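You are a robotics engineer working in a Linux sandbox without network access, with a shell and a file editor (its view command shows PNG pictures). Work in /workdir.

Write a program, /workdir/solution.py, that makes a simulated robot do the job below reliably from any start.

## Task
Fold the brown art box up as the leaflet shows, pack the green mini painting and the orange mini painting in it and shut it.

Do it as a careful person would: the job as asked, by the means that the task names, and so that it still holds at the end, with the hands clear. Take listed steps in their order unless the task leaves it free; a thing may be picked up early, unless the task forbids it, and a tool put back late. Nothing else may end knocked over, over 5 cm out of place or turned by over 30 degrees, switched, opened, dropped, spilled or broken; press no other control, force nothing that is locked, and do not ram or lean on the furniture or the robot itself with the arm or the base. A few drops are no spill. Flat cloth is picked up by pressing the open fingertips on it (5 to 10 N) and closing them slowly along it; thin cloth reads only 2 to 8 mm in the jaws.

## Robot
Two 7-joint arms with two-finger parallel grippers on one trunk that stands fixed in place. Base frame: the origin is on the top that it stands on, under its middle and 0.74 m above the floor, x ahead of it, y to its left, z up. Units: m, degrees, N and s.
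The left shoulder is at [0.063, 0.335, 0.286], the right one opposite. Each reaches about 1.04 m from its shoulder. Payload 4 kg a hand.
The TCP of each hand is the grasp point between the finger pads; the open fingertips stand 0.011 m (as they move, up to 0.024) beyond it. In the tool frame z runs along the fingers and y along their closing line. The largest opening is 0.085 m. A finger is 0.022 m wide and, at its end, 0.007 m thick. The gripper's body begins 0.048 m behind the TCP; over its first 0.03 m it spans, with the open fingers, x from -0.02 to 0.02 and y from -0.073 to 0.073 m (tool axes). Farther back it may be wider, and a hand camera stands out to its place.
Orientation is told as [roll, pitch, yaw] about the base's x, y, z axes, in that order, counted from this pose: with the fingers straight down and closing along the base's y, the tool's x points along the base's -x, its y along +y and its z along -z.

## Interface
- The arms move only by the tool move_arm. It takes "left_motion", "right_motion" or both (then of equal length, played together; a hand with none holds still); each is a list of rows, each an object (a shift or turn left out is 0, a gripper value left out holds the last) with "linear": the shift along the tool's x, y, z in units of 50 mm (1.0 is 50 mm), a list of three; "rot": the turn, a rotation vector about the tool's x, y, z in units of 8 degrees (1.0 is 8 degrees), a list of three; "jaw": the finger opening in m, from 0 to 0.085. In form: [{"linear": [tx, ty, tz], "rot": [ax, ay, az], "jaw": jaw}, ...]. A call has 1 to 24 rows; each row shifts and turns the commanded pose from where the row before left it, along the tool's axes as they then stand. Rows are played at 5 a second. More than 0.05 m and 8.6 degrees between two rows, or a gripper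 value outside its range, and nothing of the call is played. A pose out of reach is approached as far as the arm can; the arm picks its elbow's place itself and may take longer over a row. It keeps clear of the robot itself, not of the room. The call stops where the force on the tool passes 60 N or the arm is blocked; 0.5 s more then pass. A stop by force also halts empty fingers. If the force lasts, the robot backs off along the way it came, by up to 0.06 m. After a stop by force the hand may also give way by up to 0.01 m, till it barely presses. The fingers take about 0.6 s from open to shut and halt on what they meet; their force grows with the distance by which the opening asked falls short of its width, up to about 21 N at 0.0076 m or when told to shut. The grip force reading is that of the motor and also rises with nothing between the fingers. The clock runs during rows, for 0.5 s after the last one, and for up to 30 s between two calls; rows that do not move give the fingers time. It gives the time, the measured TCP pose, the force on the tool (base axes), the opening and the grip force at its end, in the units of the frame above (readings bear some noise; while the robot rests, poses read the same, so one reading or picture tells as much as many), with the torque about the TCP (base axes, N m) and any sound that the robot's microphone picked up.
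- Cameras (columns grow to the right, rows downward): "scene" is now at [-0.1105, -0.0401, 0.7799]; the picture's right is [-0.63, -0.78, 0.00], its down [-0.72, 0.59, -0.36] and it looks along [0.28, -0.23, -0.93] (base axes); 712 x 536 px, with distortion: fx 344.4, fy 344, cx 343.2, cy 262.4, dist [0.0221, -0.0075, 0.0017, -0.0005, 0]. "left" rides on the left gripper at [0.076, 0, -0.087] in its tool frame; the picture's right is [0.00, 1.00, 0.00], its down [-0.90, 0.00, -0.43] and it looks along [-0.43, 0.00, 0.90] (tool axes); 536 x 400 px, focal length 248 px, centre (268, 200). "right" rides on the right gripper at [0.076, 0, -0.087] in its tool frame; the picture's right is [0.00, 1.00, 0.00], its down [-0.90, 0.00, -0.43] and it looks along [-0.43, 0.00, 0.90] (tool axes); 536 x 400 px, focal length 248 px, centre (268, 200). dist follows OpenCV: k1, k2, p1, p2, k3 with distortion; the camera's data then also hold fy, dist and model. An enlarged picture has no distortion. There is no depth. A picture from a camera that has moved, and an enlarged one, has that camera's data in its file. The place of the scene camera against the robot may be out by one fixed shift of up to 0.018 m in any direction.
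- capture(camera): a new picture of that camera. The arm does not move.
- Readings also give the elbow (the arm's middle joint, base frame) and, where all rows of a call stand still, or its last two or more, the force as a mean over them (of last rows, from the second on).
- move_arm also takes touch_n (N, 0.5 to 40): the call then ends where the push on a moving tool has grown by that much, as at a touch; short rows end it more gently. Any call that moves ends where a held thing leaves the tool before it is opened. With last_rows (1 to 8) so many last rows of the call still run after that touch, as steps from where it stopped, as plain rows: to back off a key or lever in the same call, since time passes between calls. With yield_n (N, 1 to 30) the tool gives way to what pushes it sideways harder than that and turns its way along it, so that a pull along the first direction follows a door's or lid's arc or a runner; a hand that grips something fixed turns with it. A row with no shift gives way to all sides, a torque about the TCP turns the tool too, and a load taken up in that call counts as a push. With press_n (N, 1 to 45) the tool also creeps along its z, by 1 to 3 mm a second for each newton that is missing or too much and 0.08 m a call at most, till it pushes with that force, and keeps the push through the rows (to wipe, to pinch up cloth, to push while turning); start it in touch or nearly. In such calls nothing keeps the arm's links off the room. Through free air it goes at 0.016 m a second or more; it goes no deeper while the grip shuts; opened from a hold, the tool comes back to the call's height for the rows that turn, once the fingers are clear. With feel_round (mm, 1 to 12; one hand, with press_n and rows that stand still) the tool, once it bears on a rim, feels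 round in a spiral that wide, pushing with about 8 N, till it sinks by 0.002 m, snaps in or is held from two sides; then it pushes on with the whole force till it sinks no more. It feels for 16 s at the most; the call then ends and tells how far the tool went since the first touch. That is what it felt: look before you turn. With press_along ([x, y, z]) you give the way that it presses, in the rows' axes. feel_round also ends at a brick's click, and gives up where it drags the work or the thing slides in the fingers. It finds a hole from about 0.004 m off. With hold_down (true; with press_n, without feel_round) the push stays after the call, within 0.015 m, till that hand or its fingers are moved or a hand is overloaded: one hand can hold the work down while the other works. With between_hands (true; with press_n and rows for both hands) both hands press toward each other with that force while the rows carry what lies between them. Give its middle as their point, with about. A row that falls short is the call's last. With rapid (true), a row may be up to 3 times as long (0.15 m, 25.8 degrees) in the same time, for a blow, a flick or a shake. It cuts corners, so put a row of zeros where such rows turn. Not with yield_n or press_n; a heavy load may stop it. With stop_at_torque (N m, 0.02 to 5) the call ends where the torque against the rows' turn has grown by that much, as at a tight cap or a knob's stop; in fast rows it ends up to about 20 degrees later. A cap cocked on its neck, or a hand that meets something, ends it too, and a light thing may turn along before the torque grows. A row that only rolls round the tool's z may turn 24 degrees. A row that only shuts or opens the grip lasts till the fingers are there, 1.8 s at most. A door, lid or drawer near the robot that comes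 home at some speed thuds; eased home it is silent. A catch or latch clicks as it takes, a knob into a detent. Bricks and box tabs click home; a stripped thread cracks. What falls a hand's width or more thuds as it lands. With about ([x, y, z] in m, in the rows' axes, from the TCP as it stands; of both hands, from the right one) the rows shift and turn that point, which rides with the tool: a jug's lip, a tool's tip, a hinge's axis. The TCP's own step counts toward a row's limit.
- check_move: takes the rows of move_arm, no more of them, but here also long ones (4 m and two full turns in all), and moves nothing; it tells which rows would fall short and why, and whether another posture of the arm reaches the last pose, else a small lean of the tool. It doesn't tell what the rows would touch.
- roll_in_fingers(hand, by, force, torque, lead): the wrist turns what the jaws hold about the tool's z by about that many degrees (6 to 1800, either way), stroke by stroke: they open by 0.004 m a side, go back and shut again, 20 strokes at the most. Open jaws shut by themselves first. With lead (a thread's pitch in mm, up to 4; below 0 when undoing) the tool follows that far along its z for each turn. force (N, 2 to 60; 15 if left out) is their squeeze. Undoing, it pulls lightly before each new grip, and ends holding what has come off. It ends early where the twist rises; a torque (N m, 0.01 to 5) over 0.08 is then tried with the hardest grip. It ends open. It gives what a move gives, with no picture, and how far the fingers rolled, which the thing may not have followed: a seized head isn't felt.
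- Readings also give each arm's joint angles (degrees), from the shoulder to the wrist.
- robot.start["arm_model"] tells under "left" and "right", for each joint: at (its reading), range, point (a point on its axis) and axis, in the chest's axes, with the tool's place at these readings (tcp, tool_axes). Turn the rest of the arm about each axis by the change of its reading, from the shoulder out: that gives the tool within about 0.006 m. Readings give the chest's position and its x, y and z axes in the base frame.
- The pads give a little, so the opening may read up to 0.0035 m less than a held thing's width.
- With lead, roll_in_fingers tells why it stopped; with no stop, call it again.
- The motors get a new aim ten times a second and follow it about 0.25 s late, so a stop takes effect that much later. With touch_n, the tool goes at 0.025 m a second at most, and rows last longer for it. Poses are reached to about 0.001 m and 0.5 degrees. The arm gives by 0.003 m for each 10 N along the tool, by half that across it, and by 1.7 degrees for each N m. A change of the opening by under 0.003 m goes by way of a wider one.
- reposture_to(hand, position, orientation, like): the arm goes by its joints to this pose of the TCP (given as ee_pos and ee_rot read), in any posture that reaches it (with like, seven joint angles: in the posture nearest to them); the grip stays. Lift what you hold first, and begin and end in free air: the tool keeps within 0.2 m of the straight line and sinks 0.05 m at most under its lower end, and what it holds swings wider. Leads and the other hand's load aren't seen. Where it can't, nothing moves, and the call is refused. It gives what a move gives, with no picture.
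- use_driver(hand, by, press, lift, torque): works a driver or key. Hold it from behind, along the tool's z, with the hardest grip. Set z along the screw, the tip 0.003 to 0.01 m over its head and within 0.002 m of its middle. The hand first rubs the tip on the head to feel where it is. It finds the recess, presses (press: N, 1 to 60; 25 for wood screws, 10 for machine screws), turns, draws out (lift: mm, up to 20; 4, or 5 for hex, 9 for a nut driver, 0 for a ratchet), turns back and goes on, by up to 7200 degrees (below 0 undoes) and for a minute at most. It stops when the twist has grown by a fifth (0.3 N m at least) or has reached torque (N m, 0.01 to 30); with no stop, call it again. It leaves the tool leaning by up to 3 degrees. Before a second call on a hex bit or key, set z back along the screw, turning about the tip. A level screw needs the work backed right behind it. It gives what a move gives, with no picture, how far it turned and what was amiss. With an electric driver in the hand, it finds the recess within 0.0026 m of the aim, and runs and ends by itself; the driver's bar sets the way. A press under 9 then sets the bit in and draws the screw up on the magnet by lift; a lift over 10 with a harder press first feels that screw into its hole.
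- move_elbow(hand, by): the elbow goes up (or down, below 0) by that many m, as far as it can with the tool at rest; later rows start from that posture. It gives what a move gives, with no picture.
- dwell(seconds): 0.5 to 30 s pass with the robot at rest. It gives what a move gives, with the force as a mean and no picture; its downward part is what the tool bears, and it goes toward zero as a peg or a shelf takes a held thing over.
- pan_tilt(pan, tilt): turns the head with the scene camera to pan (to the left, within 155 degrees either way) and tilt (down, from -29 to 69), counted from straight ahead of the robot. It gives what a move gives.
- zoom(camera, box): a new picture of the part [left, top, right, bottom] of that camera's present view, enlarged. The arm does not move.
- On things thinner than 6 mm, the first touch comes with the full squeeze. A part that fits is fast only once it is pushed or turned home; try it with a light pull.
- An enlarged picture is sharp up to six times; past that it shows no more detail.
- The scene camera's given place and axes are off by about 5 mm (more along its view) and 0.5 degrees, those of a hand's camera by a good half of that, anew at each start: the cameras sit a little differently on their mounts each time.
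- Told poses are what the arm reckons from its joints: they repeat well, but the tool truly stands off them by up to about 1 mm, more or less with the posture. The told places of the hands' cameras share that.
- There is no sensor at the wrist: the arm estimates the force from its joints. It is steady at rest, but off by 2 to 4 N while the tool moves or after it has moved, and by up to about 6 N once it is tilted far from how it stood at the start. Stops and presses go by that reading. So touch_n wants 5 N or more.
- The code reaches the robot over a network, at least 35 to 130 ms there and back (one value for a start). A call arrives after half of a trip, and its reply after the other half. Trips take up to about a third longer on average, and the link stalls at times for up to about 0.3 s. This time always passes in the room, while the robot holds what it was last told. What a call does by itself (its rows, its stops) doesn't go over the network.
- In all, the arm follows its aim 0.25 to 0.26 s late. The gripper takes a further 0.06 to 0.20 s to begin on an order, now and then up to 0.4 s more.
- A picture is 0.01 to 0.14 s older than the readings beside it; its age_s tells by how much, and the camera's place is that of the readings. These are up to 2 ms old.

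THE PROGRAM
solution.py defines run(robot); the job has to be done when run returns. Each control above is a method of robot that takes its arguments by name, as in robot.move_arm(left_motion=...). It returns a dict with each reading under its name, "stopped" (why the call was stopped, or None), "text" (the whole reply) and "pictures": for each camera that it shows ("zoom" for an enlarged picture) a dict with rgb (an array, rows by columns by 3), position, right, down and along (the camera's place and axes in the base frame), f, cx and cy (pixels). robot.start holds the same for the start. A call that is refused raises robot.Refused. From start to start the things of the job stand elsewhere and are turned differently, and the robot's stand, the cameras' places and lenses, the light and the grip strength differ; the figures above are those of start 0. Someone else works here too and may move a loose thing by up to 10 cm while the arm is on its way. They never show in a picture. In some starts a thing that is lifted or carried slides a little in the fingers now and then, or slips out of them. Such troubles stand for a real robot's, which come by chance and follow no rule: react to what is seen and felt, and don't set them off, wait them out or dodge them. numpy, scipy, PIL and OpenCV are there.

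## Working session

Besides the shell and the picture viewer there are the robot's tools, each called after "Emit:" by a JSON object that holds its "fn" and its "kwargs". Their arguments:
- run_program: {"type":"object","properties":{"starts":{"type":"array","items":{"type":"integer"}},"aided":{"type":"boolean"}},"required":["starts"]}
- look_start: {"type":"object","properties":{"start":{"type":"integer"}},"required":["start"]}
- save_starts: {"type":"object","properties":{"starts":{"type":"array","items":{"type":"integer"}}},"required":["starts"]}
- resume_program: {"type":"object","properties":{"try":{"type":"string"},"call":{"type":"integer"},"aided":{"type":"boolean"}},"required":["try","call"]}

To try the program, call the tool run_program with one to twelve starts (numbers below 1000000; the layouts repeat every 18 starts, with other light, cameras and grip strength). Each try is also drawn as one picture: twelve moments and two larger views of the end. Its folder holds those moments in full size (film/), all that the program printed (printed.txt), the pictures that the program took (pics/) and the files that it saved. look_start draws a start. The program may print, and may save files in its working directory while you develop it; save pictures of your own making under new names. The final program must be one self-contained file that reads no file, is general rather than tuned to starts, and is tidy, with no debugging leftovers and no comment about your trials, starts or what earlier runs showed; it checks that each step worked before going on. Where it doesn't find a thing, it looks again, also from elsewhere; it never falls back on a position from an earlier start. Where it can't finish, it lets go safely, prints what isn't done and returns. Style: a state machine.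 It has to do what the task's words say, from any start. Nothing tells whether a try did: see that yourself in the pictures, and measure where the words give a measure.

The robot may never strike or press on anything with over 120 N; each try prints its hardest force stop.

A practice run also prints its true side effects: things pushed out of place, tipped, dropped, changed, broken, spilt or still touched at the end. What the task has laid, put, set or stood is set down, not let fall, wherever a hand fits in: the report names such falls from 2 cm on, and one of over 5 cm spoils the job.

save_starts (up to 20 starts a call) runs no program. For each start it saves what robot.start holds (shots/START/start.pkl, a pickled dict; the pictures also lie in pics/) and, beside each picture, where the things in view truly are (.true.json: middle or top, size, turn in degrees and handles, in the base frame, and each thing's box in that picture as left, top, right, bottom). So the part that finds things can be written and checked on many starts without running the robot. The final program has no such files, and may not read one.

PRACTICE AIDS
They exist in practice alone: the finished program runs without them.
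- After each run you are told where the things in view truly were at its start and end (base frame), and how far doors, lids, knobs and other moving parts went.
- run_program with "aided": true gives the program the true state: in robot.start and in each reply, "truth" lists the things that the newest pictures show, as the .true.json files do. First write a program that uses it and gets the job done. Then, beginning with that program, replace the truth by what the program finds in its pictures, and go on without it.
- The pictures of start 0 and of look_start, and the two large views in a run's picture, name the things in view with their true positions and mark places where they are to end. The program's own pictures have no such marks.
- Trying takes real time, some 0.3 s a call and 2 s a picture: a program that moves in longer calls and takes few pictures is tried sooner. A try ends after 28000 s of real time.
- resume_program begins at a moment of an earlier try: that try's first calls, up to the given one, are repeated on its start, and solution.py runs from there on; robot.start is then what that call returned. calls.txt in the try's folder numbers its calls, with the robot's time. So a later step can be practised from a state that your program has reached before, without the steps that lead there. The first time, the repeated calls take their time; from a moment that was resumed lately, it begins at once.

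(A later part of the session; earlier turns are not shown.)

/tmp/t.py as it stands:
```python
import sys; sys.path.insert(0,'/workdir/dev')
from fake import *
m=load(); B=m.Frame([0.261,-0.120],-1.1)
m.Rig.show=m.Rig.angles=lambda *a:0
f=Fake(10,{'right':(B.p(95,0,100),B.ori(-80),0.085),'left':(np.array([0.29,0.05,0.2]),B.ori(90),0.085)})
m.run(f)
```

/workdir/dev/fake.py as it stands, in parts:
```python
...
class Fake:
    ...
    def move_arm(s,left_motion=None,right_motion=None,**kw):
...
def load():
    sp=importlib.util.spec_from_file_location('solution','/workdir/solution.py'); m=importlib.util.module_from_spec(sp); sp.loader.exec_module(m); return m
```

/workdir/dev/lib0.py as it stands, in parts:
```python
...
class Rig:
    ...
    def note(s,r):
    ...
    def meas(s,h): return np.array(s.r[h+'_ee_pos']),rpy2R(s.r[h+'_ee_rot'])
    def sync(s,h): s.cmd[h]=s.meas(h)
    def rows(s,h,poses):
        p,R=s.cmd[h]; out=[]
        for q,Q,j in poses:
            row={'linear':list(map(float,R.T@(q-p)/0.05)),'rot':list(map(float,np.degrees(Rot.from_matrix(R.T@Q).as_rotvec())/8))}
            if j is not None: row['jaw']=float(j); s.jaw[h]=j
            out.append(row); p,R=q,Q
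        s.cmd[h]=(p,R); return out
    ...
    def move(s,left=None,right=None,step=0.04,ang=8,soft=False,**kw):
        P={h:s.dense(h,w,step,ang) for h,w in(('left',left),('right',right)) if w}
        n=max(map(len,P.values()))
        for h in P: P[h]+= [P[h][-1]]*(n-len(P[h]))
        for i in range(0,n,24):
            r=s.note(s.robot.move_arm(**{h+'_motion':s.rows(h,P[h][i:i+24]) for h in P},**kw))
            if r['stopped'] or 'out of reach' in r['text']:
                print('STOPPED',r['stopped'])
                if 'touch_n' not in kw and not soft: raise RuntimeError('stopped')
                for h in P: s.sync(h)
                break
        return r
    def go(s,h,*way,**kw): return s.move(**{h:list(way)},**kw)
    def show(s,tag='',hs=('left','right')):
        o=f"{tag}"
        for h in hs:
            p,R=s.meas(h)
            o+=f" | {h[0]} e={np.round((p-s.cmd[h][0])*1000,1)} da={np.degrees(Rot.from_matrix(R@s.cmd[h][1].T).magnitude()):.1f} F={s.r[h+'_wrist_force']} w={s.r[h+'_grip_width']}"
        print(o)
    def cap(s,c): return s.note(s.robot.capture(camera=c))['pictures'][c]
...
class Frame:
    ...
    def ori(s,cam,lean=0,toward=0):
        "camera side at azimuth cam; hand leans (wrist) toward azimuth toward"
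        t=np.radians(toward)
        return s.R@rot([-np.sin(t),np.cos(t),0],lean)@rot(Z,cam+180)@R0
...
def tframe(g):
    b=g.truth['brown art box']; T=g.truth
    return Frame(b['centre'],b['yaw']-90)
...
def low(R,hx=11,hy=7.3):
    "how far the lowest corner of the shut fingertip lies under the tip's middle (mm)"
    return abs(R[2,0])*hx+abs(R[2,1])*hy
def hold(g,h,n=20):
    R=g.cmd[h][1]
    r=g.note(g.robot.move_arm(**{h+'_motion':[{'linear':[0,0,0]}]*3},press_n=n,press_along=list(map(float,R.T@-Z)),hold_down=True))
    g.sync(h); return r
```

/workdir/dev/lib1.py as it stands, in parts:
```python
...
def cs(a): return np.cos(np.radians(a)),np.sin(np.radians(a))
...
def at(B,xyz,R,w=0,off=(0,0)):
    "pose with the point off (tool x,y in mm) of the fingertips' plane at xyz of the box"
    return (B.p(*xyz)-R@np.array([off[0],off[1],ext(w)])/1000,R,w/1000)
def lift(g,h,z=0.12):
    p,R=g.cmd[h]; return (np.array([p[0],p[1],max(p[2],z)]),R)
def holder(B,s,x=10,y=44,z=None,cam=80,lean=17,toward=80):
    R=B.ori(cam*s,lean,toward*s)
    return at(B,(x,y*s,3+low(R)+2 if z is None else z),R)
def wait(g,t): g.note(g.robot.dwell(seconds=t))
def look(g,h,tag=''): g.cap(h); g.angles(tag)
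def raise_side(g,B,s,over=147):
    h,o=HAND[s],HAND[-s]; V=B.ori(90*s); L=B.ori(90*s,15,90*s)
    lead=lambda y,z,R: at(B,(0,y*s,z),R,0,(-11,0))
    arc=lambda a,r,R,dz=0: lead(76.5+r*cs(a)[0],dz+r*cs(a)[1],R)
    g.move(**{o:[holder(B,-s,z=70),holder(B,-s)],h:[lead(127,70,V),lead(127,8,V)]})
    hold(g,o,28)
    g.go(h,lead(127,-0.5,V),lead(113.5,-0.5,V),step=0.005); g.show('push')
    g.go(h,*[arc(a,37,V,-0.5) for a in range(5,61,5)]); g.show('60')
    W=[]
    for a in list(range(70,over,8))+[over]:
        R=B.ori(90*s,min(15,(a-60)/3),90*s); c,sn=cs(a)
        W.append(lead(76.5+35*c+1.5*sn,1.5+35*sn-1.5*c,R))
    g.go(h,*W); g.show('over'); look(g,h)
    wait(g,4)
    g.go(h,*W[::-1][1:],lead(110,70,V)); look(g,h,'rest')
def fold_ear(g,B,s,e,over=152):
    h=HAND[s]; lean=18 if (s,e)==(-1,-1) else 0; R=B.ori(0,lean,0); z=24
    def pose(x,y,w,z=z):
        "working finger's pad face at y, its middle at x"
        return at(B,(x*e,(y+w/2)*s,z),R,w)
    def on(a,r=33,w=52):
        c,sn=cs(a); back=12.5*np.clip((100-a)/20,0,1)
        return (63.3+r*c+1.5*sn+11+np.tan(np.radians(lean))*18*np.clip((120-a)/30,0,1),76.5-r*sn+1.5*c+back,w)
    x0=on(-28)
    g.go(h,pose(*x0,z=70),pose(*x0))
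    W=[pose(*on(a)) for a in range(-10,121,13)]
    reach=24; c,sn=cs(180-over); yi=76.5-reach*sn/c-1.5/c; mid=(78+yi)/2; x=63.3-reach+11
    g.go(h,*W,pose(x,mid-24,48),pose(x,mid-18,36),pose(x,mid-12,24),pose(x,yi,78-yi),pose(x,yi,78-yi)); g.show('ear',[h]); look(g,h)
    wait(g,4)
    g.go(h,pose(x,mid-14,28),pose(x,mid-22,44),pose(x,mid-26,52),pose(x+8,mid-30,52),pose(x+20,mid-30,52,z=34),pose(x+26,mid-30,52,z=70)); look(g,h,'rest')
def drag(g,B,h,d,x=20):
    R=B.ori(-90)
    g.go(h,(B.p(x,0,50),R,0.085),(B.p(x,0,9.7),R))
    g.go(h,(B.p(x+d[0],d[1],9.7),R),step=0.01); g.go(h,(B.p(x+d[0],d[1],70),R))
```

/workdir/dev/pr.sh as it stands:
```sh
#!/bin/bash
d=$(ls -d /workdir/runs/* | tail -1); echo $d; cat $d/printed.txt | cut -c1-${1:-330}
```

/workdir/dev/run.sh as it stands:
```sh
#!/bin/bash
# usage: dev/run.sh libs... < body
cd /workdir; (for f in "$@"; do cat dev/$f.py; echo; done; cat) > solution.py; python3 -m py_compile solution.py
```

View /tmp/m.png

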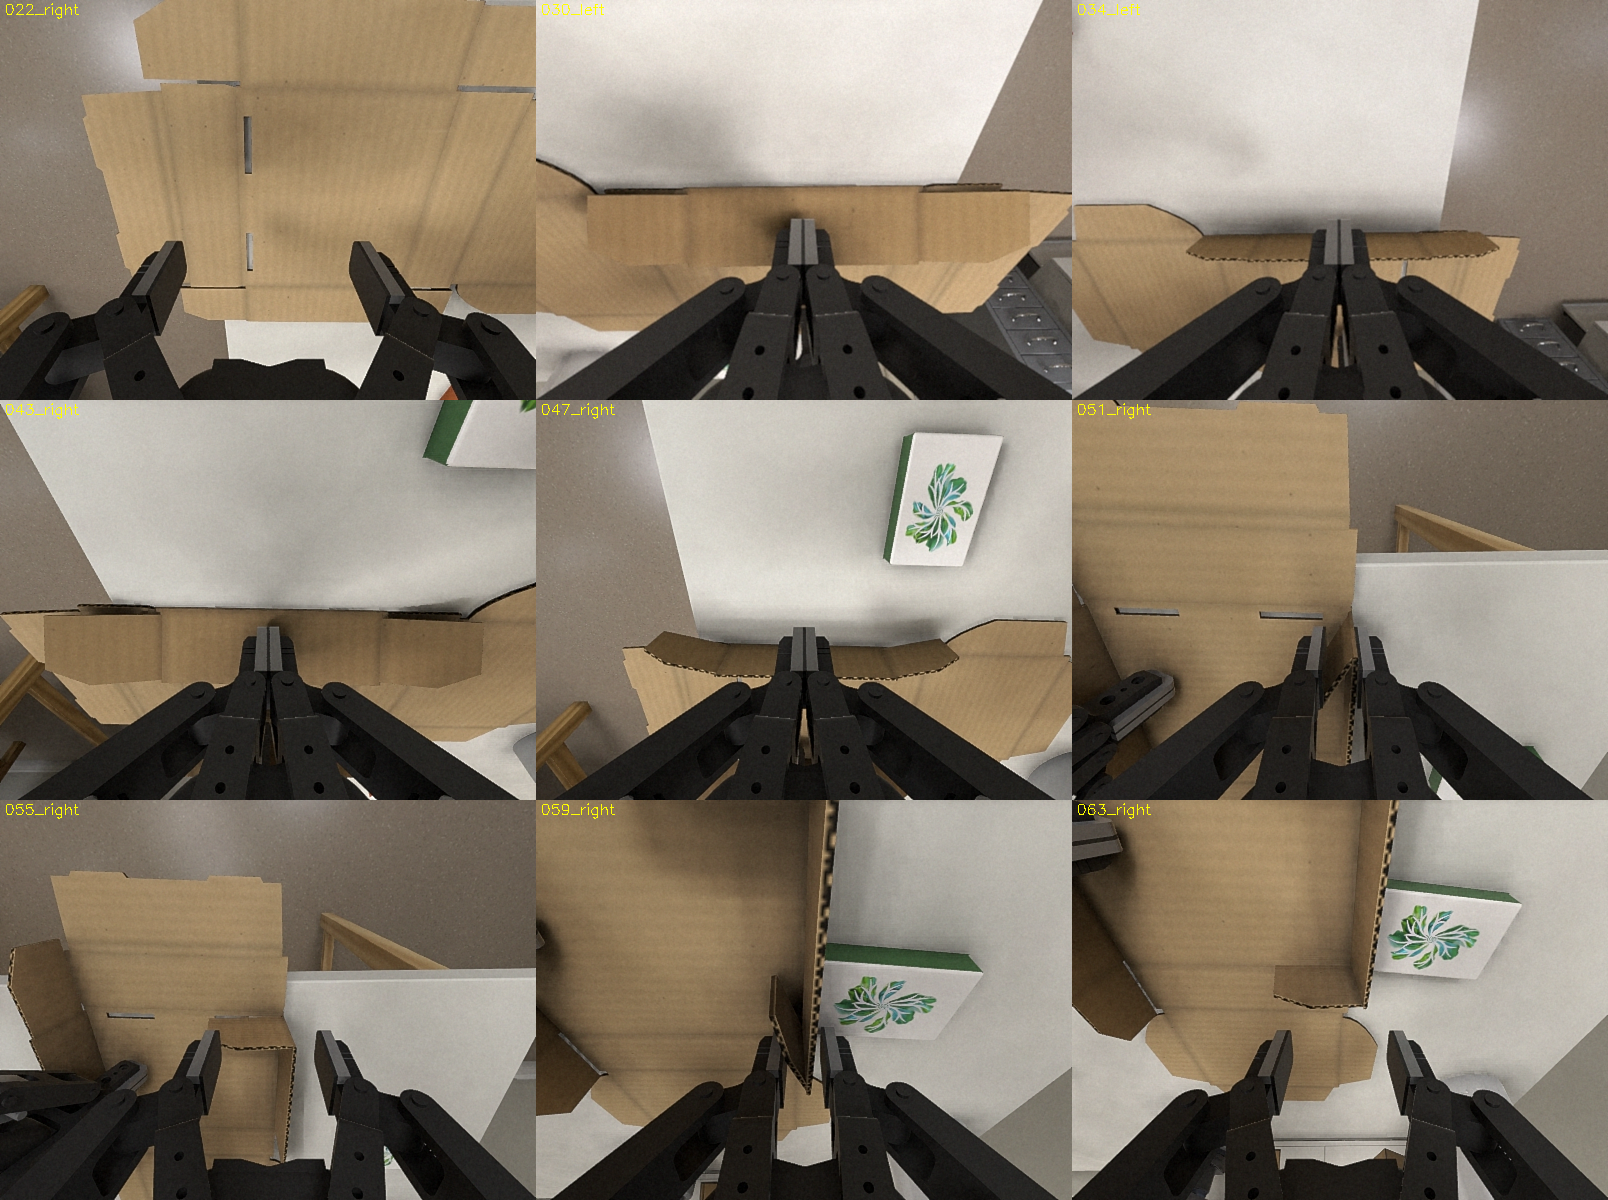

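```bash
cd /workdir; python3 - <<'E'
s=open('dev/lib1.py').read()
a=s.index('def holder'); b=s.index('def wait')
s=s[:a]+'''def holder(B,s,x=10,y=44,z=None,cam=80,lean=17,toward=80,n=0):
    R=B.ori(cam*s,lean,toward*s)
    p,R,w=at(B,(x,y*s,3+low(R)+(2 if not n else 0) if z is None else z),R)
    return (p-Z*n/3000,R,w)
'''+s[b:]
s=s.replace("    hold(g,o,28)\n","    g.go(o,holder(B,-s,n=28),step=0.004)\n")
s=s.replace("over=147","over=154")
s=s.replace("""    W=[pose(*on(a)) for a in range(-10,121,13)]
""","""    W=[pose(*on(a)) for a in range(-10,81,15)]+[pose(*on(92,w=44)),pose(*on(104,w=40))]
""")
s=s.replace("""    g.go(h,*W,pose(x,mid-24,48),pose(x,mid-18,36),pose(x,mid-12,24),pose(x,yi,78-yi),pose(x,yi,78-yi));""","""    for k,w in zip((0.4,0.75,1,1,1,1),(33,29,25,21,77.5-yi,77.5-yi)): W.append(pose(on(104)[0]*(1-k)+x*k,77.5-w,w))
    g.go(h,*W);""")
s=s.replace("g.go(h,pose(x,mid-14,28),pose(x,mid-22,44),pose(x,mid-26,52),","g.go(h,pose(x,54,24),pose(x,48,31),pose(x,42,38),pose(x,mid-30,52),")
open('dev/lib1.py','w').write(s)
E
dev/run.sh lib0 lib1 <<'E'
def run(robot):
    g=Rig(robot); B=Frame([0.261,-0.120],-1.1)
    g.go('left',([0.33,0.10,0.15],B.ori(90),0))
    drag(g,B,'right',(85,0)); g.cap('right'); B=tframe(g) if g.truth else Frame([0.32,-0.12],0); print(B.c,B.yaw)
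    raise_side(g,B,1)
    g.go('right',lift(g,'right',0.09))
    raise_side(g,B,-1)
    g.go('left',holder(B,1,n=15))
    fold_ear(g,B,-1,1); fold_ear(g,B,-1,-1)
    g.go('left',lift(g,'left',0.1),([0.32,0.03,0.1],g.cmd['left'][1]))
    g.go('right',holder(B,-1,z=70),holder(B,-1),holder(B,-1,n=15))
    fold_ear(g,B,1,-1); fold_ear(g,B,1,1)
E
python3 /tmp/t.py | grep '<<'
```

```text
(no output)
```

Emit:
{"fn": "resume_program", "kwargs": {"try": "005_start10", "call": 12, "aided": true}}

```text
start 10: the program crashed; ended at 80 s after 27 calls; force stops 0; side effects: art box is still touched; art box left side is still touched; art box left front ear is still touched; picture: runs/019_start10/film.png
truly, at the start (base frame, m): brown art box middle [0.206, -0.118, 0.002], turned 89.0 degrees; green mini painting middle [0.229, -0.307, 0.008], turned 177.0 degrees; brown art box inside top [0.204, -0.118, 0.003], turned 89.0 degrees; orange mini painting middle [0.141, 0.145, 0.008], turned 171.0 degrees; brown art box right front ear middle [0.298, -0.022, 0.002], turned to -0.0 degrees (shut 90.0, open 0.0); brown art box inner wall middle [0.344, -0.121, 0.002], turned to 0.0 degrees (shut 90.0, open 0.0); brown art box wall top middle [0.319, -0.12, 0.002], turned to -0.0 degrees (shut 90.0, open 0.0); brown art box front wall middle [0.294, -0.12, 0.002], turned to -0.0 degrees (shut 90.0, open 0.0); brown art box right side middle [0.208, -0.02, 0.002], turned to 0.0 degrees (shut 90.0, open 0.0); brown art box left front ear middle [0.295, -0.218, 0.002], turned to -0.0 degrees (shut 90.0, open 0.0); brown art box left side middle [0.204, -0.216, 0.002], turned to 0.0 degrees (shut 90.0, open 0.0); brown art box right back ear middle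 [0.12, -0.019, 0.002], turned to 0.0 degrees (shut 90.0, open 0.0); brown art box back wall middle [0.118, -0.116, 0.002], turned to -0.0 degrees (shut 90.0, open 0.0); brown art box left back ear middle [0.117, -0.214, 0.002], turned to 0.0 degrees (shut 90.0, open 0.0); brown art box right lid wing middle [0.034, -0.027, 0.002], turned to 0.0 degrees (shut 90.0, open 0.0); brown art box lid middle [0.035, -0.115, 0.002], turned to -0.0 degrees (shut 90.0, open 0.0)
truly, at the end (base frame, m): brown art box middle [0.304, -0.116, 0.002], turned 82.0 degrees; green mini painting middle [0.229, -0.307, 0.008], turned 177.0 degrees; brown art box inside top [0.302, -0.116, 0.003], turned 82.0 degrees; orange mini painting middle [0.141, 0.145, 0.008], turned 171.0 degrees; brown art box right side middle [0.314, -0.038, 0.023], turned to 83.8 degrees (shut 90.0, open 0.0); brown art box left front ear middle [0.346, -0.175, 0.023], turned to 118.7 degrees (shut 90.0, open 0.0); brown art box left side middle [0.293, -0.192, 0.023], turned to 89.5 degrees (shut 90.0, open 0.0); brown art box right front ear middle [0.404, -0.044, 0.022], turned to -11.6 degrees (shut 90.0, open 0.0); brown art box front wall middle [0.391, -0.128, 0.002], turned to 0.0 degrees (shut 90.0, open 0.0); brown art box wall top middle [0.416, -0.131, 0.002], turned to 0.3 degrees (shut 90.0, open 0.0); brown art box inner wall middle [0.44, -0.134, 0.002], turned to 0.0 degrees (shut 90.0, open 0.0); brown art box right back ear middle [0.228, -0.022, 0.022], turned to -11.6 degrees (shut 90.0, open 0.0); brown art box back wall middle [0.216, -0.105, 0.002], turned to 0.0 degrees (shut 90.0, open 0.0); brown art box left back ear middle [0.207, -0.186, 0.023], turned to -12.8 degrees (shut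 90.0, open 0.0); brown art box lid middle [0.134, -0.094, 0.002], turned to -0.0 degrees (shut 90.0, open 0.0); brown art box right lid wing middle [0.143, -0.006, 0.002], turned to 0.0 degrees (shut 90.0, open 0.0)
truly, parts that move: brown art box right front ear turns from 90 (shut) to 0 (open) degrees: -0 at the start, -27.9 to 0.1 on the way, -11.6 at the end; brown art box inner wall turns from 90 (shut) to 0 (open) degrees: 0 at the start, 0 to 0.1 on the way, 0 at the end; brown art box wall top turns from 90 (shut) to 0 (open) degrees: -0 at the start, -0 to 0.3 on the way, 0.3 at the end; brown art box front wall turns from 90 (shut) to 0 (open) degrees: -0 at the start, -0 to 0.1 on the way, 0 at the end; brown art box right side turns from 90 (shut) to 0 (open) degrees: 0 at the start, 0 to 146.3 on the way, 83.8 at the end; brown art box left front ear turns from 90 (shut) to 0 (open) degrees: -0 at the start, -29.7 to 118.8 on the way, 118.7 at the end; brown art box left side turns from 90 (shut) to 0 (open) degrees: 0 at the start, 0 to 147.1 on the way, 89.5 at the end; brown art box right back ear turns from 90 (shut) to 0 (open) degrees: 0 at the start, -27.9 to 0.3 on the way, -11.6 at the end
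[ 0.315 -0.121  0.   ] -1.0
push | l e=[-0.5  5.3  0.6] da=0.6 F=[-0.4, 9.0, 6.6] w=0.0 | r e=[-0.3  0.2  8.5] da=0.3 F=[-1.5, -0.3, 28.7] w=0.0
60 | l e=[-0.5  3.1  0.7] da=0.6 F=[-3.2, 7.0, 4.5] w=0.0 | r e=[-0.3 -0.2  8.5] da=0.3 F=[-1.7, -1.2, 28.7] w=0.0
over | l e=[-1.   2.9  4.9] da=0.2 F=[-2.7, 8.3, 11.1] w=0.0 | r e=[-0.2 -0.5  8.4] da=0.3 F=[-1.7, -0.9, 28.7] w=0.0
 ANG rbe=-16.2 rfe=-16.2 rs=142.8 ([0.315, -0.122, 0.001], 89.0, 0)
rest ANG rbe=-11.6 rfe=-11.7 rs=84.0 ([0.315, -0.122, 0.002], 89.0, 0)
push | l e=[0.1 1.  8.8] da=0.3 F=[-3.0, 6.9, 20.7] w=0.0 | r e=[-1.7 -5.7  0.7] da=1.1 F=[0.5, -16.3, 6.4] w=0.0
60 | l e=[0.2 2.4 8.8] da=0.4 F=[-2.4, 9.9, 21.4] w=0.0 | r e=[-0.9 -2.  -0.1] da=0.6 F=[-1.9, -6.1, 5.3] w=0.0
over | l e=[0.3 2.2 8.8] da=0.4 F=[-2.3, 9.6, 21.4] w=0.0 | r e=[-0.2 -2.2  4.6] da=0.5 F=[-1.0, -9.6, 15.7] w=0.0
 ANG lbe=-18.6 lfe=-18.6 ls=143.8 rbe=-11.6 rfe=-11.7 rs=83.9 ([0.315, -0.119, 0.001], 88.0, 0)
rest ANG lbe=-12.8 lfe=-12.8 ls=84.6 rbe=-11.6 rfe=-11.6 rs=83.9 ([0.315, -0.12, 0.002], 88.0, 0)
  >>> stopped in row 15 (right hand) the held thing left the tool; the commanded pose is now the measured one
STOPPED stopped in row 15 (right hand): the held thing left the tool; the commanded pose is now the measured one
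Traceback (most recent call last):
  File "solution.py", line 159, in run
    fold_ear(g,B,-1,1); fold_ear(g,B,-1,-1)
    ~~~~~~~~^^^^^^^^^^
  File "solution.py", line 143, in fold_ear
    g.go(h,*W); g.show('ear',[h]); look(g,h)
    ~~~~^^^^^^
  File "solution.py", line 56, in go
    def go(s,h,*way,**kw): return s.move(**{h:list(way)},**kw)
                                  ~~~~~~^^^^^^^^^^^^^^^^^^^^^^
  File "solution.py", line 52, in move
    if 'touch_n' not in kw and not soft: raise RuntimeError('stopped')
                                         ^^^^^^^^^^^^^^^^^^^^^^^^^^^^^
RuntimeError: stopped
```

```bash
cd /workdir; dev/pr.sh 200 | head -12
```

```text
/workdir/runs/019_start10
[ 0.315 -0.121  0.   ] -1.0
push | l e=[-0.5  5.3  0.6] da=0.6 F=[-0.4, 9.0, 6.6] w=0.0 | r e=[-0.3  0.2  8.5] da=0.3 F=[-1.5, -0.3, 28.7] w=0.0
60 | l e=[-0.5  3.1  0.7] da=0.6 F=[-3.2, 7.0, 4.5] w=0.0 | r e=[-0.3 -0.2  8.5] da=0.3 F=[-1.7, -1.2, 28.7] w=0.0
over | l e=[-1.   2.9  4.9] da=0.2 F=[-2.7, 8.3, 11.1] w=0.0 | r e=[-0.2 -0.5  8.4] da=0.3 F=[-1.7, -0.9, 28.7] w=0.0
 ANG rbe=-16.2 rfe=-16.2 rs=142.8 ([0.315, -0.122, 0.001], 89.0, 0)
rest ANG rbe=-11.6 rfe=-11.7 rs=84.0 ([0.315, -0.122, 0.002], 89.0, 0)
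push | l e=[0.1 1.  8.8] da=0.3 F=[-3.0, 6.9, 20.7] w=0.0 | r e=[-1.7 -5.7  0.7] da=1.1 F=[0.5, -16.3, 6.4] w=0.0
60 | l e=[0.2 2.4 8.8] da=0.4 F=[-2.4, 9.9, 21.4] w=0.0 | r e=[-0.9 -2.  -0.1] da=0.6 F=[-1.9, -6.1, 5.3] w=0.0
over | l e=[0.3 2.2 8.8] da=0.4 F=[-2.3, 9.6, 21.4] w=0.0 | r e=[-0.2 -2.2  4.6] da=0.5 F=[-1.0, -9.6, 15.7] w=0.0
 ANG lbe=-18.6 lfe=-18.6 ls=143.8 rbe=-11.6 rfe=-11.7 rs=83.9 ([0.315, -0.119, 0.001], 88.0, 0)
rest ANG lbe=-12.8 lfe=-12.8 ls=84.6 rbe=-11.6 rfe=-11.6 rs=83.9 ([0.315, -0.12, 0.002], 88.0, 0)
```

```bash
cd /workdir; ls runs/019_start10/film; cat runs/019_start10/calls.txt | tail -8; python3 - <<'E'
import cv2
im=cv2.imread('/workdir/runs/019_start10/film.png'); cv2.imwrite('/tmp/m.png',im[400:])
E
```

```text
00_28s.png
01_33s.png
02_39s.png
03_39s.png
04_45s.png
05_53s.png
06_58s.png
07_64s.png
08_72s.png
09_72s.png
10_80s.png
11_80s.png
32 64.2 s move_arm
33 64.2 s capture
34 68.9 s dwell
35 72.0 s move_arm
36 72.1 s capture
37 72.9 s move_arm
38 76.3 s move_arm
39 80.2 s move_arm
```

View /tmp/m.png

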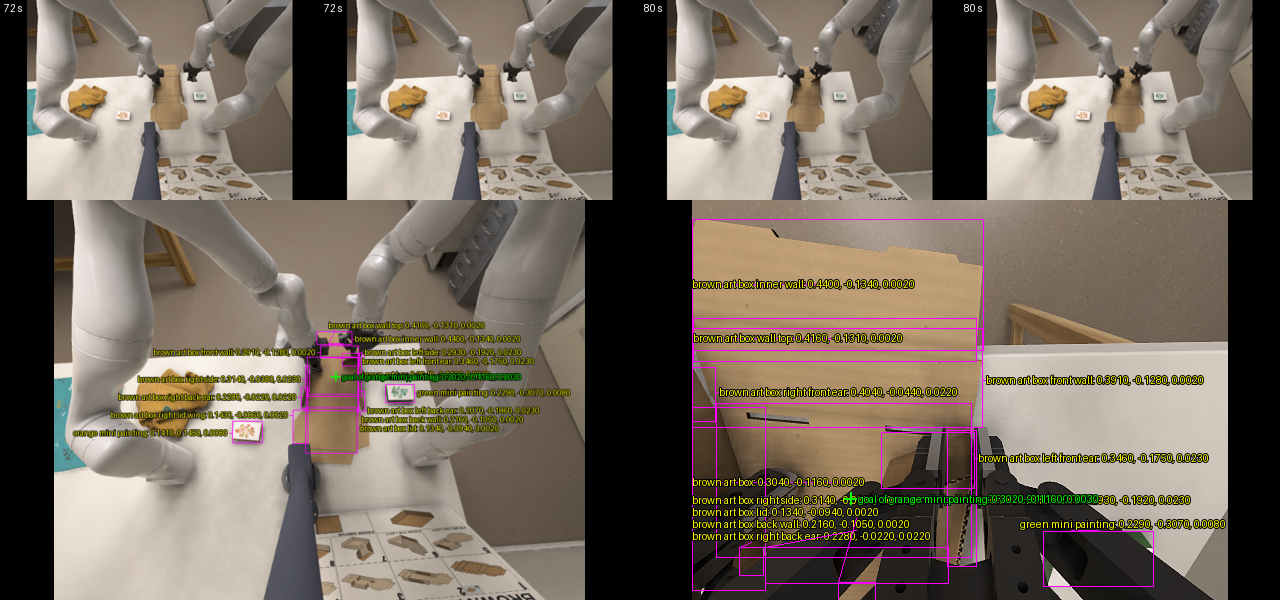

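```bash
cd /workdir; python3 - <<'E'
s=open('dev/lib1.py').read()
a=s.index("    W=[pose(*on(a)) for a in range(-10,81,15)]"); b=s.index("    g.go(h,*W); g.show('ear'")
s=s[:a]+'''    W=[pose(*on(a)) for a in range(-10,81,15)]+[pose(*on(a,r,w)) for a,r,w in((92,33,48),(104,34,44),(115,36,44))]
    reach=24; c,sn=cs(180-over); yi=78-reach*sn/c-1.5/c; mid=(79.5+yi)/2; x=63.3-reach+11
    W+=[pose(x,45,41)]+[pose(x,79.5-w,w) for w in(35,30,25,21,79.5-yi,79.5-yi)]
'''+s[b:]
s=s.replace("g.go(h,pose(x,54,24),pose(x,48,31),pose(x,42,38),","g.go(h,pose(x,56,24),pose(x,49,31),pose(x,42,40),")
open('dev/lib1.py','w').write(s)
s=open('dev/lib0.py').read()
a=s.index("        for i in range(0,n,24):"); b=s.index("    def go(")
s=s[:a]+'''        i=0
        while i<n:
            r=s.note(s.robot.move_arm(**{h+'_motion':s.rows(h,P[h][i:i+24]) for h in P},**kw))
            if r['stopped'] or 'out of reach' in r['text']:
                print('STOPPED',r['stopped'])
                for h in P: s.sync(h)
                if r['stopped'] and 'left the tool' in r['stopped']:
                    i+=int(r['stopped'].split('row ')[1].split()[0])-1
                    rest={h:P[h][i:] for h in P}
                    return s.move(**rest,soft=soft,**kw)
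                if 'touch_n' not in kw and not soft: raise RuntimeError('stopped')
                break
            i+=24
        return r
'''+s[b:]
open('dev/lib0.py','w').write(s)
E
dev/run.sh lib0 lib1 <<'E'
def run(robot):
    g=Rig(robot); B=Frame([0.315,-0.120],-2)
    g.cmd['left']=holder(B,1,n=28)[:2]
    p,R=g.meas('left'); g.cmd['left']=(p-np.array([0,0,0.0088]),R)
    fold_ear(g,B,-1,1); fold_ear(g,B,-1,-1)
    g.go('left',lift(g,'left',0.1),([0.32,0.03,0.1],g.cmd['left'][1])); g.sync('left')
    g.go('right',holder(B,-1,z=70),holder(B,-1)); g.go('right',holder(B,-1,n=24),step=0.004)
    fold_ear(g,B,1,-1); fold_ear(g,B,1,1)
E
```

```text
(no output)
```

Emit:
{"fn": "resume_program", "kwargs": {"try": "019_start10", "call": 36, "aided": true}}

```text
start 10: the program ran to its end; ended at 135 s after 27 calls; force stops 0; side effects: art box is still touched; picture: runs/020_start10/film.png
truly, at the start (base frame, m): brown art box middle [0.206, -0.118, 0.002], turned 89.0 degrees; green mini painting middle [0.229, -0.307, 0.008], turned 177.0 degrees; brown art box inside top [0.204, -0.118, 0.003], turned 89.0 degrees; orange mini painting middle [0.141, 0.145, 0.008], turned 171.0 degrees; brown art box right front ear middle [0.298, -0.022, 0.002], turned to -0.0 degrees (shut 90.0, open 0.0); brown art box inner wall middle [0.344, -0.121, 0.002], turned to 0.0 degrees (shut 90.0, open 0.0); brown art box wall top middle [0.319, -0.12, 0.002], turned to -0.0 degrees (shut 90.0, open 0.0); brown art box front wall middle [0.294, -0.12, 0.002], turned to -0.0 degrees (shut 90.0, open 0.0); brown art box right side middle [0.208, -0.02, 0.002], turned to 0.0 degrees (shut 90.0, open 0.0); brown art box left front ear middle [0.295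, -0.218, 0.002], turned to -0.0 degrees (shut 90.0, open 0.0); brown art box left side middle [0.204, -0.216, 0.002], turned to 0.0 degrees (shut 90.0, open 0.0); brown art box right back ear middle [0.12, -0.019, 0.002], turned to 0.0 degrees (shut 90.0, open 0.0); brown art box back wall middle [0.118, -0.116, 0.002], turned to -0.0 degrees (shut 90.0, open 0.0); brown art box left back ear middle [0.117, -0.214, 0.002], turned to 0.0 degrees (shut 90.0, open 0.0); brown art box right lid wing middle [0.034, -0.027, 0.002], turned to 0.0 degrees (shut 90.0, open 0.0); brown art box lid middle [0.035, -0.115, 0.002], turned to -0.0 degrees (shut 90.0, open 0.0)
truly, at the end (base frame, m): brown art box middle [0.315, -0.121, 0.002], turned 88.0 degrees; green mini painting middle [0.229, -0.307, 0.008], turned 177.0 degrees; brown art box inside top [0.313, -0.121, 0.003], turned 88.0 degrees; orange mini painting middle [0.141, 0.145, 0.008], turned 171.0 degrees; brown art box left side middle [0.312, -0.201, 0.023], turned to 79.9 degrees (shut 90.0, open 0.0); brown art box left front ear middle [0.374, -0.177, 0.027], turned to 93.2 degrees (shut 90.0, open 0.0); brown art box right front ear middle [0.381, -0.071, 0.027], turned to 89.2 degrees (shut 90.0, open 0.0); brown art box left back ear middle [0.25, -0.175, 0.027], turned to 90.7 degrees (shut 90.0, open 0.0); brown art box front wall middle [0.403, -0.125, 0.002], turned to 0.0 degrees (shut 90.0, open 0.0); brown art box right side middle [0.318, -0.042, 0.023], turned to 81.4 degrees (shut 90.0, open 0.0); brown art box back wall middle [0.227, -0.118, 0.002], turned to 0.1 degrees (shut 90.0, open 0.0); brown art box wall top middle [0.428, -0.126, 0.002], turned to 0.3 degrees (shut 90.0, open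 0.0); brown art box inner wall middle [0.453, -0.127, 0.002], turned to 0.0 degrees (shut 90.0, open 0.0); brown art box right back ear middle [0.254, -0.063, 0.026], turned to 89.9 degrees (shut 90.0, open 0.0); brown art box lid middle [0.144, -0.115, 0.002], turned to -0.1 degrees (shut 90.0, open 0.0); brown art box left lid wing middle [0.138, -0.202, 0.002], turned to 0.1 degrees (shut 90.0, open 0.0)
truly, parts that move: brown art box right front ear turns from 90 (shut) to 0 (open) degrees: -0 at the start, -27.9 to 153.7 on the way, 89.2 at the end; brown art box inner wall turns from 90 (shut) to 0 (open) degrees: 0 at the start, 0 to 0.1 on the way, 0 at the end; brown art box wall top turns from 90 (shut) to 0 (open) degrees: -0 at the start, -0 to 0.3 on the way, 0.3 at the end; brown art box front wall turns from 90 (shut) to 0 (open) degrees: -0 at the start, -0 to 0.1 on the way, 0 at the end; brown art box right side turns from 90 (shut) to 0 (open) degrees: 0 at the start, 0 to 146.3 on the way, 81.4 at the end; brown art box left front ear turns from 90 (shut) to 0 (open) degrees: -0 at the start, -29.7 to 160.6 on the way, 93.2 at the end; brown art box left side turns from 90 (shut) to 0 (open) degrees: 0 at the start, 0 to 147.1 on the way, 79.9 at the end; brown art box right back ear turns from 90 (shut) to 0 (open) degrees: 0 at the start, -27.9 to 156.8 on the way, 89.9 at the end
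ear | r e=[-0.4  0.2  0.5] da=0.1 F=[-0.5, -1.5, 0.5] w=0.0128
 ANG lbe=-12.8 lfe=160.6 ls=93.9 rbe=-11.6 rfe=-11.6 rs=83.9 ([0.315, -0.12, 0.002], 88.0, 0)
rest ANG lbe=-12.8 lfe=93.4 ls=82.2 rbe=-11.6 rfe=-11.6 rs=83.9 ([0.315, -0.121, 0.002], 88.0, 0)
ear | r e=[ 0.2 -0.2  0.1] da=0.2 F=[2.6, 0.5, 1.0] w=0.0165
 ANG lbe=155.5 lfe=93.3 ls=89.0 rbe=-11.6 rfe=-11.6 rs=83.9 ([0.315, -0.121, 0.002], 88.0, 0)
rest ANG lbe=90.8 lfe=93.3 ls=80.0 rbe=-11.6 rfe=-11.6 rs=83.9 ([0.315, -0.121, 0.002], 88.0, 0)
ear | l e=[ 0.7  0.3 -0.9] da=0.2 F=[-2.9, 0.8, 2.5] w=0.0148
 ANG lbe=90.7 lfe=93.2 ls=80.0 rbe=156.8 rfe=-11.6 rs=86.8 ([0.315, -0.121, 0.002], 88.0, 0)
rest ANG lbe=90.7 lfe=93.2 ls=79.9 rbe=89.9 rfe=-11.6 rs=80.5 ([0.315, -0.121, 0.002], 88.0, 0)
ear | l e=[ 0.4 -0.  -0.8] da=0.3 F=[-1.0, -0.1, 1.9] w=0.0165
 ANG lbe=90.7 lfe=93.2 ls=79.9 rbe=89.9 rfe=153.7 rs=85.3 ([0.315, -0.121, 0.002], 88.0, 0)
rest ANG lbe=90.7 lfe=93.2 ls=79.9 rbe=89.9 rfe=89.2 rs=81.4 ([0.315, -0.121, 0.002], 88.0, 0)
```

```bash
cd /workdir; tail -3 runs/020_start10/calls.txt; cat >> dev/lib1.py <<'E'
def dir2(a): return np.array(cs(a))
def chain(t1,beta):
    H2=np.array([66.5,1.5])+43.2*dir2(t1)
    return H2,H2+6.7*dir2(t1+beta/2)
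def curl_pose(B,t1,beta,lean,r=24):
    H3=chain(t1,beta)[1]; n=dir2(t1+beta-90)
    q=H3+r*dir2(t1+beta)+n*(1.5+11*abs(n@dir2(-lean)))
    return at(B,(q[0],0,q[1]),B.ori(0,lean,0))
def unhold(g,h,z=0.1):
    g.go(h,lift(g,h,z)); g.sync(h)
def resume_held(g,h,d):
    p,R=g.meas(h); g.cmd[h]=(p-np.array([0,0,d]),R)
def back_holder(B,n=0,z=None): return holder(B,1,x=-32,y=30,z=z,cam=90,lean=18,toward=115,n=n)
E
dev/run.sh lib0 lib1 <<'E'
def run(robot):
    g=Rig(robot); B=Frame([0.315,-0.121],-2)
    unhold(g,'right')
    R=B.ori(0,45,0)
    g.move(right=[at(B,(120,-40,90),B.ori(0,20,0)),at(B,(190,0,40),R),at(B,(190,0,-20),R)],left=[at(B,(0,60,80),B.ori(45)),back_holder(B,z=70),back_holder(B)])
    g.go('left',back_holder(B,n=28),step=0.004)
    g.go('right',curl_pose(B,-16,0,45),step=0.015)
    S=[(0,0,45),(10,8,45),(20,15,45),(35,25,42),(50,38,36),(62,52,30),(72,68,25),(80,85,20),(85,100,15),(88,115,10),(88,130,10)]
    for a,b in((0,4),(4,6),(6,8),(8,9),(9,10),(10,11)):
        g.go('right',*[curl_pose(B,*s) for s in S[a:b]],step=0.008); g.show(S[b-1]); look(g,'right')
    wait(g,3)
    g.go('right',*[curl_pose(B,*s) for s in S[::-1][1:4]],at(B,(80,0,120),B.ori(0,20,0)),step=0.012); look(g,'right'); look(g,'left')
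E
cat > /tmp/t.py <<'E'
import sys; sys.path.insert(0,'/workdir/dev')
from fake import *
m=load(); B=m.Frame([0.315,-0.121],-2)
m.Rig.show=m.Rig.angles=lambda *a:0
f=Fake(10,{'right':m.holder(B,-1),'left':m.at(B,(76,64,70),B.ori(0),52)})
m.run(f)
E
python3 /tmp/t.py
```

```text
61 132.4 s dwell
62 134.6 s move_arm
63 134.7 s capture
  1 t   1 unhold:165 n2 gap 31 arms 66 z 39 | l e0 j4 90..90 j6 49..49 j7 -45..-44 | r e0 j4 134..136 j6 23..30 j7 -60..-51
  2 t   5 run:174 n17 gap 27 arms 53 z -28 | l e0 j4 92..121 j6 4..49 j7 -128..-53 | r e0 j4 30..130 j6 34..112 j7 -57..-15 <<<<
  3 t   6 run:175 n3 gap 190 arms 201 z -28 | l e0 j4 121..121 j6 2..3 j7 -123..-122 | r e0 j4 30..30 j6 111..111 j7 -16..-16
  4 t   7 run:176 n4 gap 144 arms 205 z -33 | l e0 j4 121..121 j6 2..2 j7 -122..-122 | r e0 j4 37..53 j6 96..106 j7 -16..-14
  5 t  10 run:179 n11 gap 110 arms 204 z -27 | l e0 j4 121..121 j6 2..2 j7 -122..-120 | r e0 j4 52..60 j6 96..101 j7 -15..-14
  6 t  12 run:179 n8 gap 63 arms 142 z -6 | l e0 j4 121..121 j6 2..2 j7 -120..-119 | r e0 j4 64..84 j6 77..94 j7 -17..-15
  7 t  14 run:179 n7 gap 24 arms 85 z -6 | l e0 j4 121..121 j6 2..2 j7 -119..-119 | r e0 j4 87..102 j6 58..74 j7 -19..-17
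  8 t  15 run:179 n2 gap 14 arms 67 z -6 | l e0 j4 121..121 j6 2..2 j7 -118..-118 | r e0 j4 105..108 j6 50..54 j7 -21..-20
  9 t  16 run:179 n2 gap 8 arms 52 z -6 | l e0 j4 121..121 j6 2..2 j7 -118..-118 | r e0 j4 110..113 j6 42..46 j7 -24..-23 <<<<
 10 t  16 run:179 n1 gap 8 arms 50 z -6 | l e0 j4 121..121 j6 2..2 j7 -117..-117 | r e0 j4 113..113 j6 42..42 j7 -24..-24 <<<<
 11 t  22 run:181 n9 gap 8 arms 52 z -6 | l e0 j4 121..121 j6 2..2 j7 -117..-116 | r e0 j4 93..113 j6 42..70 j7 -24..-20 <<<<
```

```bash
cd /workdir; sed -i 's/x=-32,y=30,z=z,cam=90,lean=18,toward=115,n=n/x=-36,y=34,z=z,cam=90,lean=20,toward=118,n=n/; s/return at(B,(q\[0\],0,q\[1\]),B.ori(0,lean,0))/return at(B,(q[0],-10,q[1]),B.ori(0,lean,0))/' dev/lib1.py
dev/run.sh lib0 lib1 <<'E'
def run(robot):
    g=Rig(robot); B=Frame([0.315,-0.121],-2)
    unhold(g,'right')
    R=B.ori(0,35,0)
    g.move(right=[at(B,(120,-40,90),B.ori(0,20,0)),at(B,(180,-10,40),R),at(B,(180,-10,-20),R)],left=[at(B,(0,60,80),B.ori(45)),back_holder(B,z=70),back_holder(B)])
    g.go('left',back_holder(B,n=28),step=0.004)
    g.go('right',curl_pose(B,-16,0,35),step=0.015)
    S=[(0,0,35),(10,8,35),(20,15,35),(35,25,35),(50,38,33),(62,52,30),(72,68,25),(80,85,20),(85,100,18),(88,115,18),(88,130,18)]
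    for a,b in((0,4),(4,6),(6,8),(8,9),(9,10),(10,11)):
        g.go('right',*[curl_pose(B,*s) for s in S[a:b]],step=0.008); g.show(S[b-1]); look(g,'right')
    wait(g,3)
    g.go('right',*[curl_pose(B,*s) for s in S[::-1][1:4]],at(B,(80,0,120),B.ori(0,20,0)),step=0.012); look(g,'right'); look(g,'left')
E
python3 /tmp/t.py | cut -c1-150
```

```text
  1 t   1 unhold:165 n2 gap 31 arms 66 z 39 | l e0 j4 90..90 j6 49..49 j7 -45..-44 | r e0 j4 134..136 j6 23..30 j7 -60..-51
  2 t   5 run:174 n16 gap 27 arms 53 z -26 | l e0 j4 92..124 j6 -1..49 j7 -127..-53 | r e0 j4 55..130 j6 34..89 j7 -57..-14
  3 t   6 run:175 n3 gap 185 arms 233 z -26 | l e0 j4 124..124 j6 -3..-2 j7 -124..-123 | r e0 j4 55..55 j6 89..89 j7 -14..-14
  4 t   7 run:176 n3 gap 145 arms 212 z -30 | l e0 j4 124..124 j6 -3..-3 j7 -125..-125 | r e0 j4 60..68 j6 81..86 j7 -14..-13
  5 t  10 run:179 n11 gap 121 arms 203 z -24 | l e0 j4 124..124 j6 -3..-3 j7 -129..-126 | r e0 j4 67..70 j6 82..86 j7 -15..-14
  6 t  12 run:179 n8 gap 76 arms 156 z -6 | l e0 j4 124..124 j6 -3..-3 j7 -131..-129 | r e0 j4 72..85 j6 76..85 j7 -16..-15
  7 t  14 run:179 n7 gap 37 arms 101 z -6 | l e0 j4 124..124 j6 -3..-3 j7 -133..-131 | r e0 j4 88..103 j6 58..74 j7 -18..-16
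  8 t  14 run:179 n2 gap 30 arms 90 z -6 | l e0 j4 124..124 j6 -3..-3 j7 -134..-133 | r e0 j4 104..106 j6 54..56 j7 -19..-19
  9 t  15 run:179 n1 gap 25 arms 85 z -6 | l e0 j4 124..124 j6 -3..-3 j7 -134..-134 | r e0 j4 107..107 j6 52..52 j7 -19..-19
 10 t  16 run:179 n1 gap 24 arms 83 z -6 | l e0 j4 124..124 j6 -3..-3 j7 -135..-135 | r e0 j4 107..107 j6 51..51 j7 -19..-19
 11 t  21 run:181 n9 gap 25 arms 85 z -6 | l e0 j4 124..124 j6 -3..-3 j7 -137..-135 | r e0 j4 93..107 j6 52..70 j7 -20..-19
```

Emit:
{"fn": "resume_program", "kwargs": {"try": "020_start10", "call": 63, "aided": true}}

```text
start 10: the program ran to its end; ended at 158 s after 20 calls; force stops 0; side effects: art box is still touched; art box right back ear is still touched; picture: runs/021_start10/film.png
truly, at the start (base frame, m): brown art box middle [0.206, -0.118, 0.002], turned 89.0 degrees; green mini painting middle [0.229, -0.307, 0.008], turned 177.0 degrees; brown art box inside top [0.204, -0.118, 0.003], turned 89.0 degrees; orange mini painting middle [0.141, 0.145, 0.008], turned 171.0 degrees; brown art box right front ear middle [0.298, -0.022, 0.002], turned to -0.0 degrees (shut 90.0, open 0.0); brown art box inner wall middle [0.344, -0.121, 0.002], turned to 0.0 degrees (shut 90.0, open 0.0); brown art box wall top middle [0.319, -0.12, 0.002], turned to -0.0 degrees (shut 90.0, open 0.0); brown art box front wall middle [0.294, -0.12, 0.002], turned to -0.0 degrees (shut 90.0, open 0.0); brown art box right side middle [0.208, -0.02, 0.002], turned to 0.0 degrees (shut 90.0, open 0.0); brown art box left front ear middle [0.295, -0.218, 0.002], turned to -0.0 degrees (shut 90.0, open 0.0); brown art box left side middle [0.204, -0.216, 0.002], turned to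 0.0 degrees (shut 90.0, open 0.0); brown art box right back ear middle [0.12, -0.019, 0.002], turned to 0.0 degrees (shut 90.0, open 0.0); brown art box back wall middle [0.118, -0.116, 0.002], turned to -0.0 degrees (shut 90.0, open 0.0); brown art box left back ear middle [0.117, -0.214, 0.002], turned to 0.0 degrees (shut 90.0, open 0.0); brown art box right lid wing middle [0.034, -0.027, 0.002], turned to 0.0 degrees (shut 90.0, open 0.0); brown art box lid middle [0.035, -0.115, 0.002], turned to -0.0 degrees (shut 90.0, open 0.0)
truly, at the end (base frame, m): brown art box middle [0.312, -0.115, 0.002], turned 85.0 degrees; green mini painting middle [0.229, -0.307, 0.008], turned 177.0 degrees; brown art box inside top [0.31, -0.115, 0.003], turned 85.0 degrees; orange mini painting middle [0.141, 0.145, 0.008], turned 171.0 degrees; brown art box right back ear middle [0.254, -0.059, 0.022], turned to 90.1 degrees (shut 90.0, open 0.0); brown art box right side middle [0.319, -0.04, 0.023], turned to 92.1 degrees (shut 90.0, open 0.0); brown art box back wall middle [0.224, -0.108, 0.002], turned to 0.5 degrees (shut 90.0, open 0.0); brown art box inner wall middle [0.398, -0.123, 0.063], turned to 1.5 degrees (shut 90.0, open 0.0); brown art box left back ear middle [0.245, -0.164, 0.025], turned to 90.6 degrees (shut 90.0, open 0.0); brown art box right front ear middle [0.38, -0.072, 0.022], turned to 89.3 degrees (shut 90.0, open 0.0); brown art box wall top middle [0.404, -0.123, 0.039], turned to 51.2 degrees (shut 90.0, open 0.0); brown art box left side middle [0.305, -0.193, 0.023], turned to 85.0 degrees (shut 90.0, open 0.0); brown art box front wall middle [0.392, -0.122, 0.019], turned to 51.7 degrees (shut 90.0, open 0.0); brown art box left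 front ear middle [0.369, -0.172, 0.025], turned to 93.3 degrees (shut 90.0, open 0.0); brown art box lid middle [0.142, -0.1, 0.002], turned to -0.2 degrees (shut 90.0, open 0.0); brown art box right lid wing middle [0.147, -0.012, 0.002], turned to 0.0 degrees (shut 90.0, open 0.0)
truly, parts that move: brown art box right front ear turns from 90 (shut) to 0 (open) degrees: -0 at the start, -11.6 to 153.7 on the way, 89.3 at the end; brown art box inner wall turns from 90 (shut) to 0 (open) degrees: 0 at the start, 0 to 13.1 on the way, 1.5 at the end; brown art box wall top turns from 90 (shut) to 0 (open) degrees: -0 at the start, -0 to 93.1 on the way, 51.2 at the end; brown art box front wall turns from 90 (shut) to 0 (open) degrees: -0 at the start, -0 to 91 on the way, 51.7 at the end; brown art box right side turns from 90 (shut) to 0 (open) degrees: 0 at the start, 0 to 92.1 on the way, 92.1 at the end; brown art box left front ear turns from 90 (shut) to 0 (open) degrees: -0 at the start, -12.8 to 160.6 on the way, 93.3 at the end; brown art box left side turns from 90 (shut) to 0 (open) degrees: 0 at the start, 0 to 93.9 on the way, 85 at the end; brown art box right back ear turns from 90 (shut) to 0 (open) degrees: 0 at the start, -11.6 to 156.8 on the way, 90.1 at the end
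(35, 25, 35) | l e=[-0.4 -1.4  8. ] da=0.6 F=[-3.2, 1.3, 17.2] w=0.0 | r e=[ 0.1 -0.5  0.3] da=0.1 F=[1.7, -0.8, -0.3] w=0.0
 ANG fw=37.8 iw=6.5 lbe=90.6 lfe=93.1 ls=79.9 rbe=89.8 rfe=89.1 rs=92.1 wt=7.7 ([0.313, -0.115, 0.002], 85.0, 0)
(62, 52, 30) | l e=[-0.4 -1.5  8. ] da=0.6 F=[-3.4, 1.4, 17.4] w=0.0 | r e=[-0.3 -0.2  0.3] da=0.4 F=[1.7, -0.4, 0.6] w=0.0
 ANG fw=77.7 iw=5.6 lbe=90.6 lfe=93.1 ls=79.9 rbe=89.8 rfe=89.2 rs=92.1 wt=6.6 ([0.313, -0.115, 0.002], 85.0, 0)
(80, 85, 20) | l e=[-0.6 -1.6  8. ] da=0.6 F=[-3.4, 1.6, 17.4] w=0.0 | r e=[ 1.1 -0.5  1.9] da=0.4 F=[5.6, 0.4, 2.1] w=0.0
 ANG fw=90.7 iw=12.2 lbe=90.6 lfe=96.6 ls=79.9 rbe=89.8 rfe=90.0 rs=92.1 wt=43.4 ([0.312, -0.115, 0.001], 85.0, 0)
(85, 100, 18) | l e=[-0.6 -1.6  8. ] da=0.6 F=[-3.4, 1.8, 17.8] w=0.0 | r e=[ 1.2 -0.3  2.2] da=0.3 F=[4.9, -1.3, 4.3] w=0.0
 ANG fw=90.7 iw=13.1 lbe=90.6 lfe=98.8 ls=81.6 rbe=89.8 rfe=90.0 rs=92.1 wt=56.8 ([0.312, -0.115, 0.001], 85.0, 0)
(88, 115, 18) | l e=[-0.6 -1.6  8. ] da=0.6 F=[-3.3, 1.6, 17.3] w=0.0 | r e=[ 3.7 -0.4  5.4] da=0.6 F=[7.3, -2.0, 12.4] w=0.0
 ANG fw=90.7 iw=8.5 lbe=90.6 lfe=99.4 ls=84.0 rbe=89.8 rfe=90.0 rs=92.1 wt=67.1 ([0.312, -0.115, 0.001], 85.0, 0)
(88, 130, 18) | l e=[-0.6 -1.6  8.1] da=0.6 F=[-3.3, 1.6, 17.5] w=0.0 | r e=[ 2.9 -0.5  6.1] da=0.4 F=[4.1, -1.5, 16.4] w=0.0
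 ANG fw=91.0 iw=8.6 lbe=90.6 lfe=99.3 ls=90.4 rbe=90.0 rfe=96.6 rs=91.8 wt=90.7 ([0.312, -0.115, 0.001], 85.0, 0)
 ANG fw=51.7 iw=1.5 lbe=90.6 lfe=93.3 ls=85.0 rbe=90.1 rfe=89.3 rs=92.1 wt=51.2 ([0.312, -0.115, 0.002], 85.0, 0)
 ANG fw=51.7 iw=1.5 lbe=90.6 lfe=93.3 ls=85.0 rbe=90.1 rfe=89.3 rs=92.1 wt=51.2 ([0.312, -0.115, 0.002], 85.0, 0)
```

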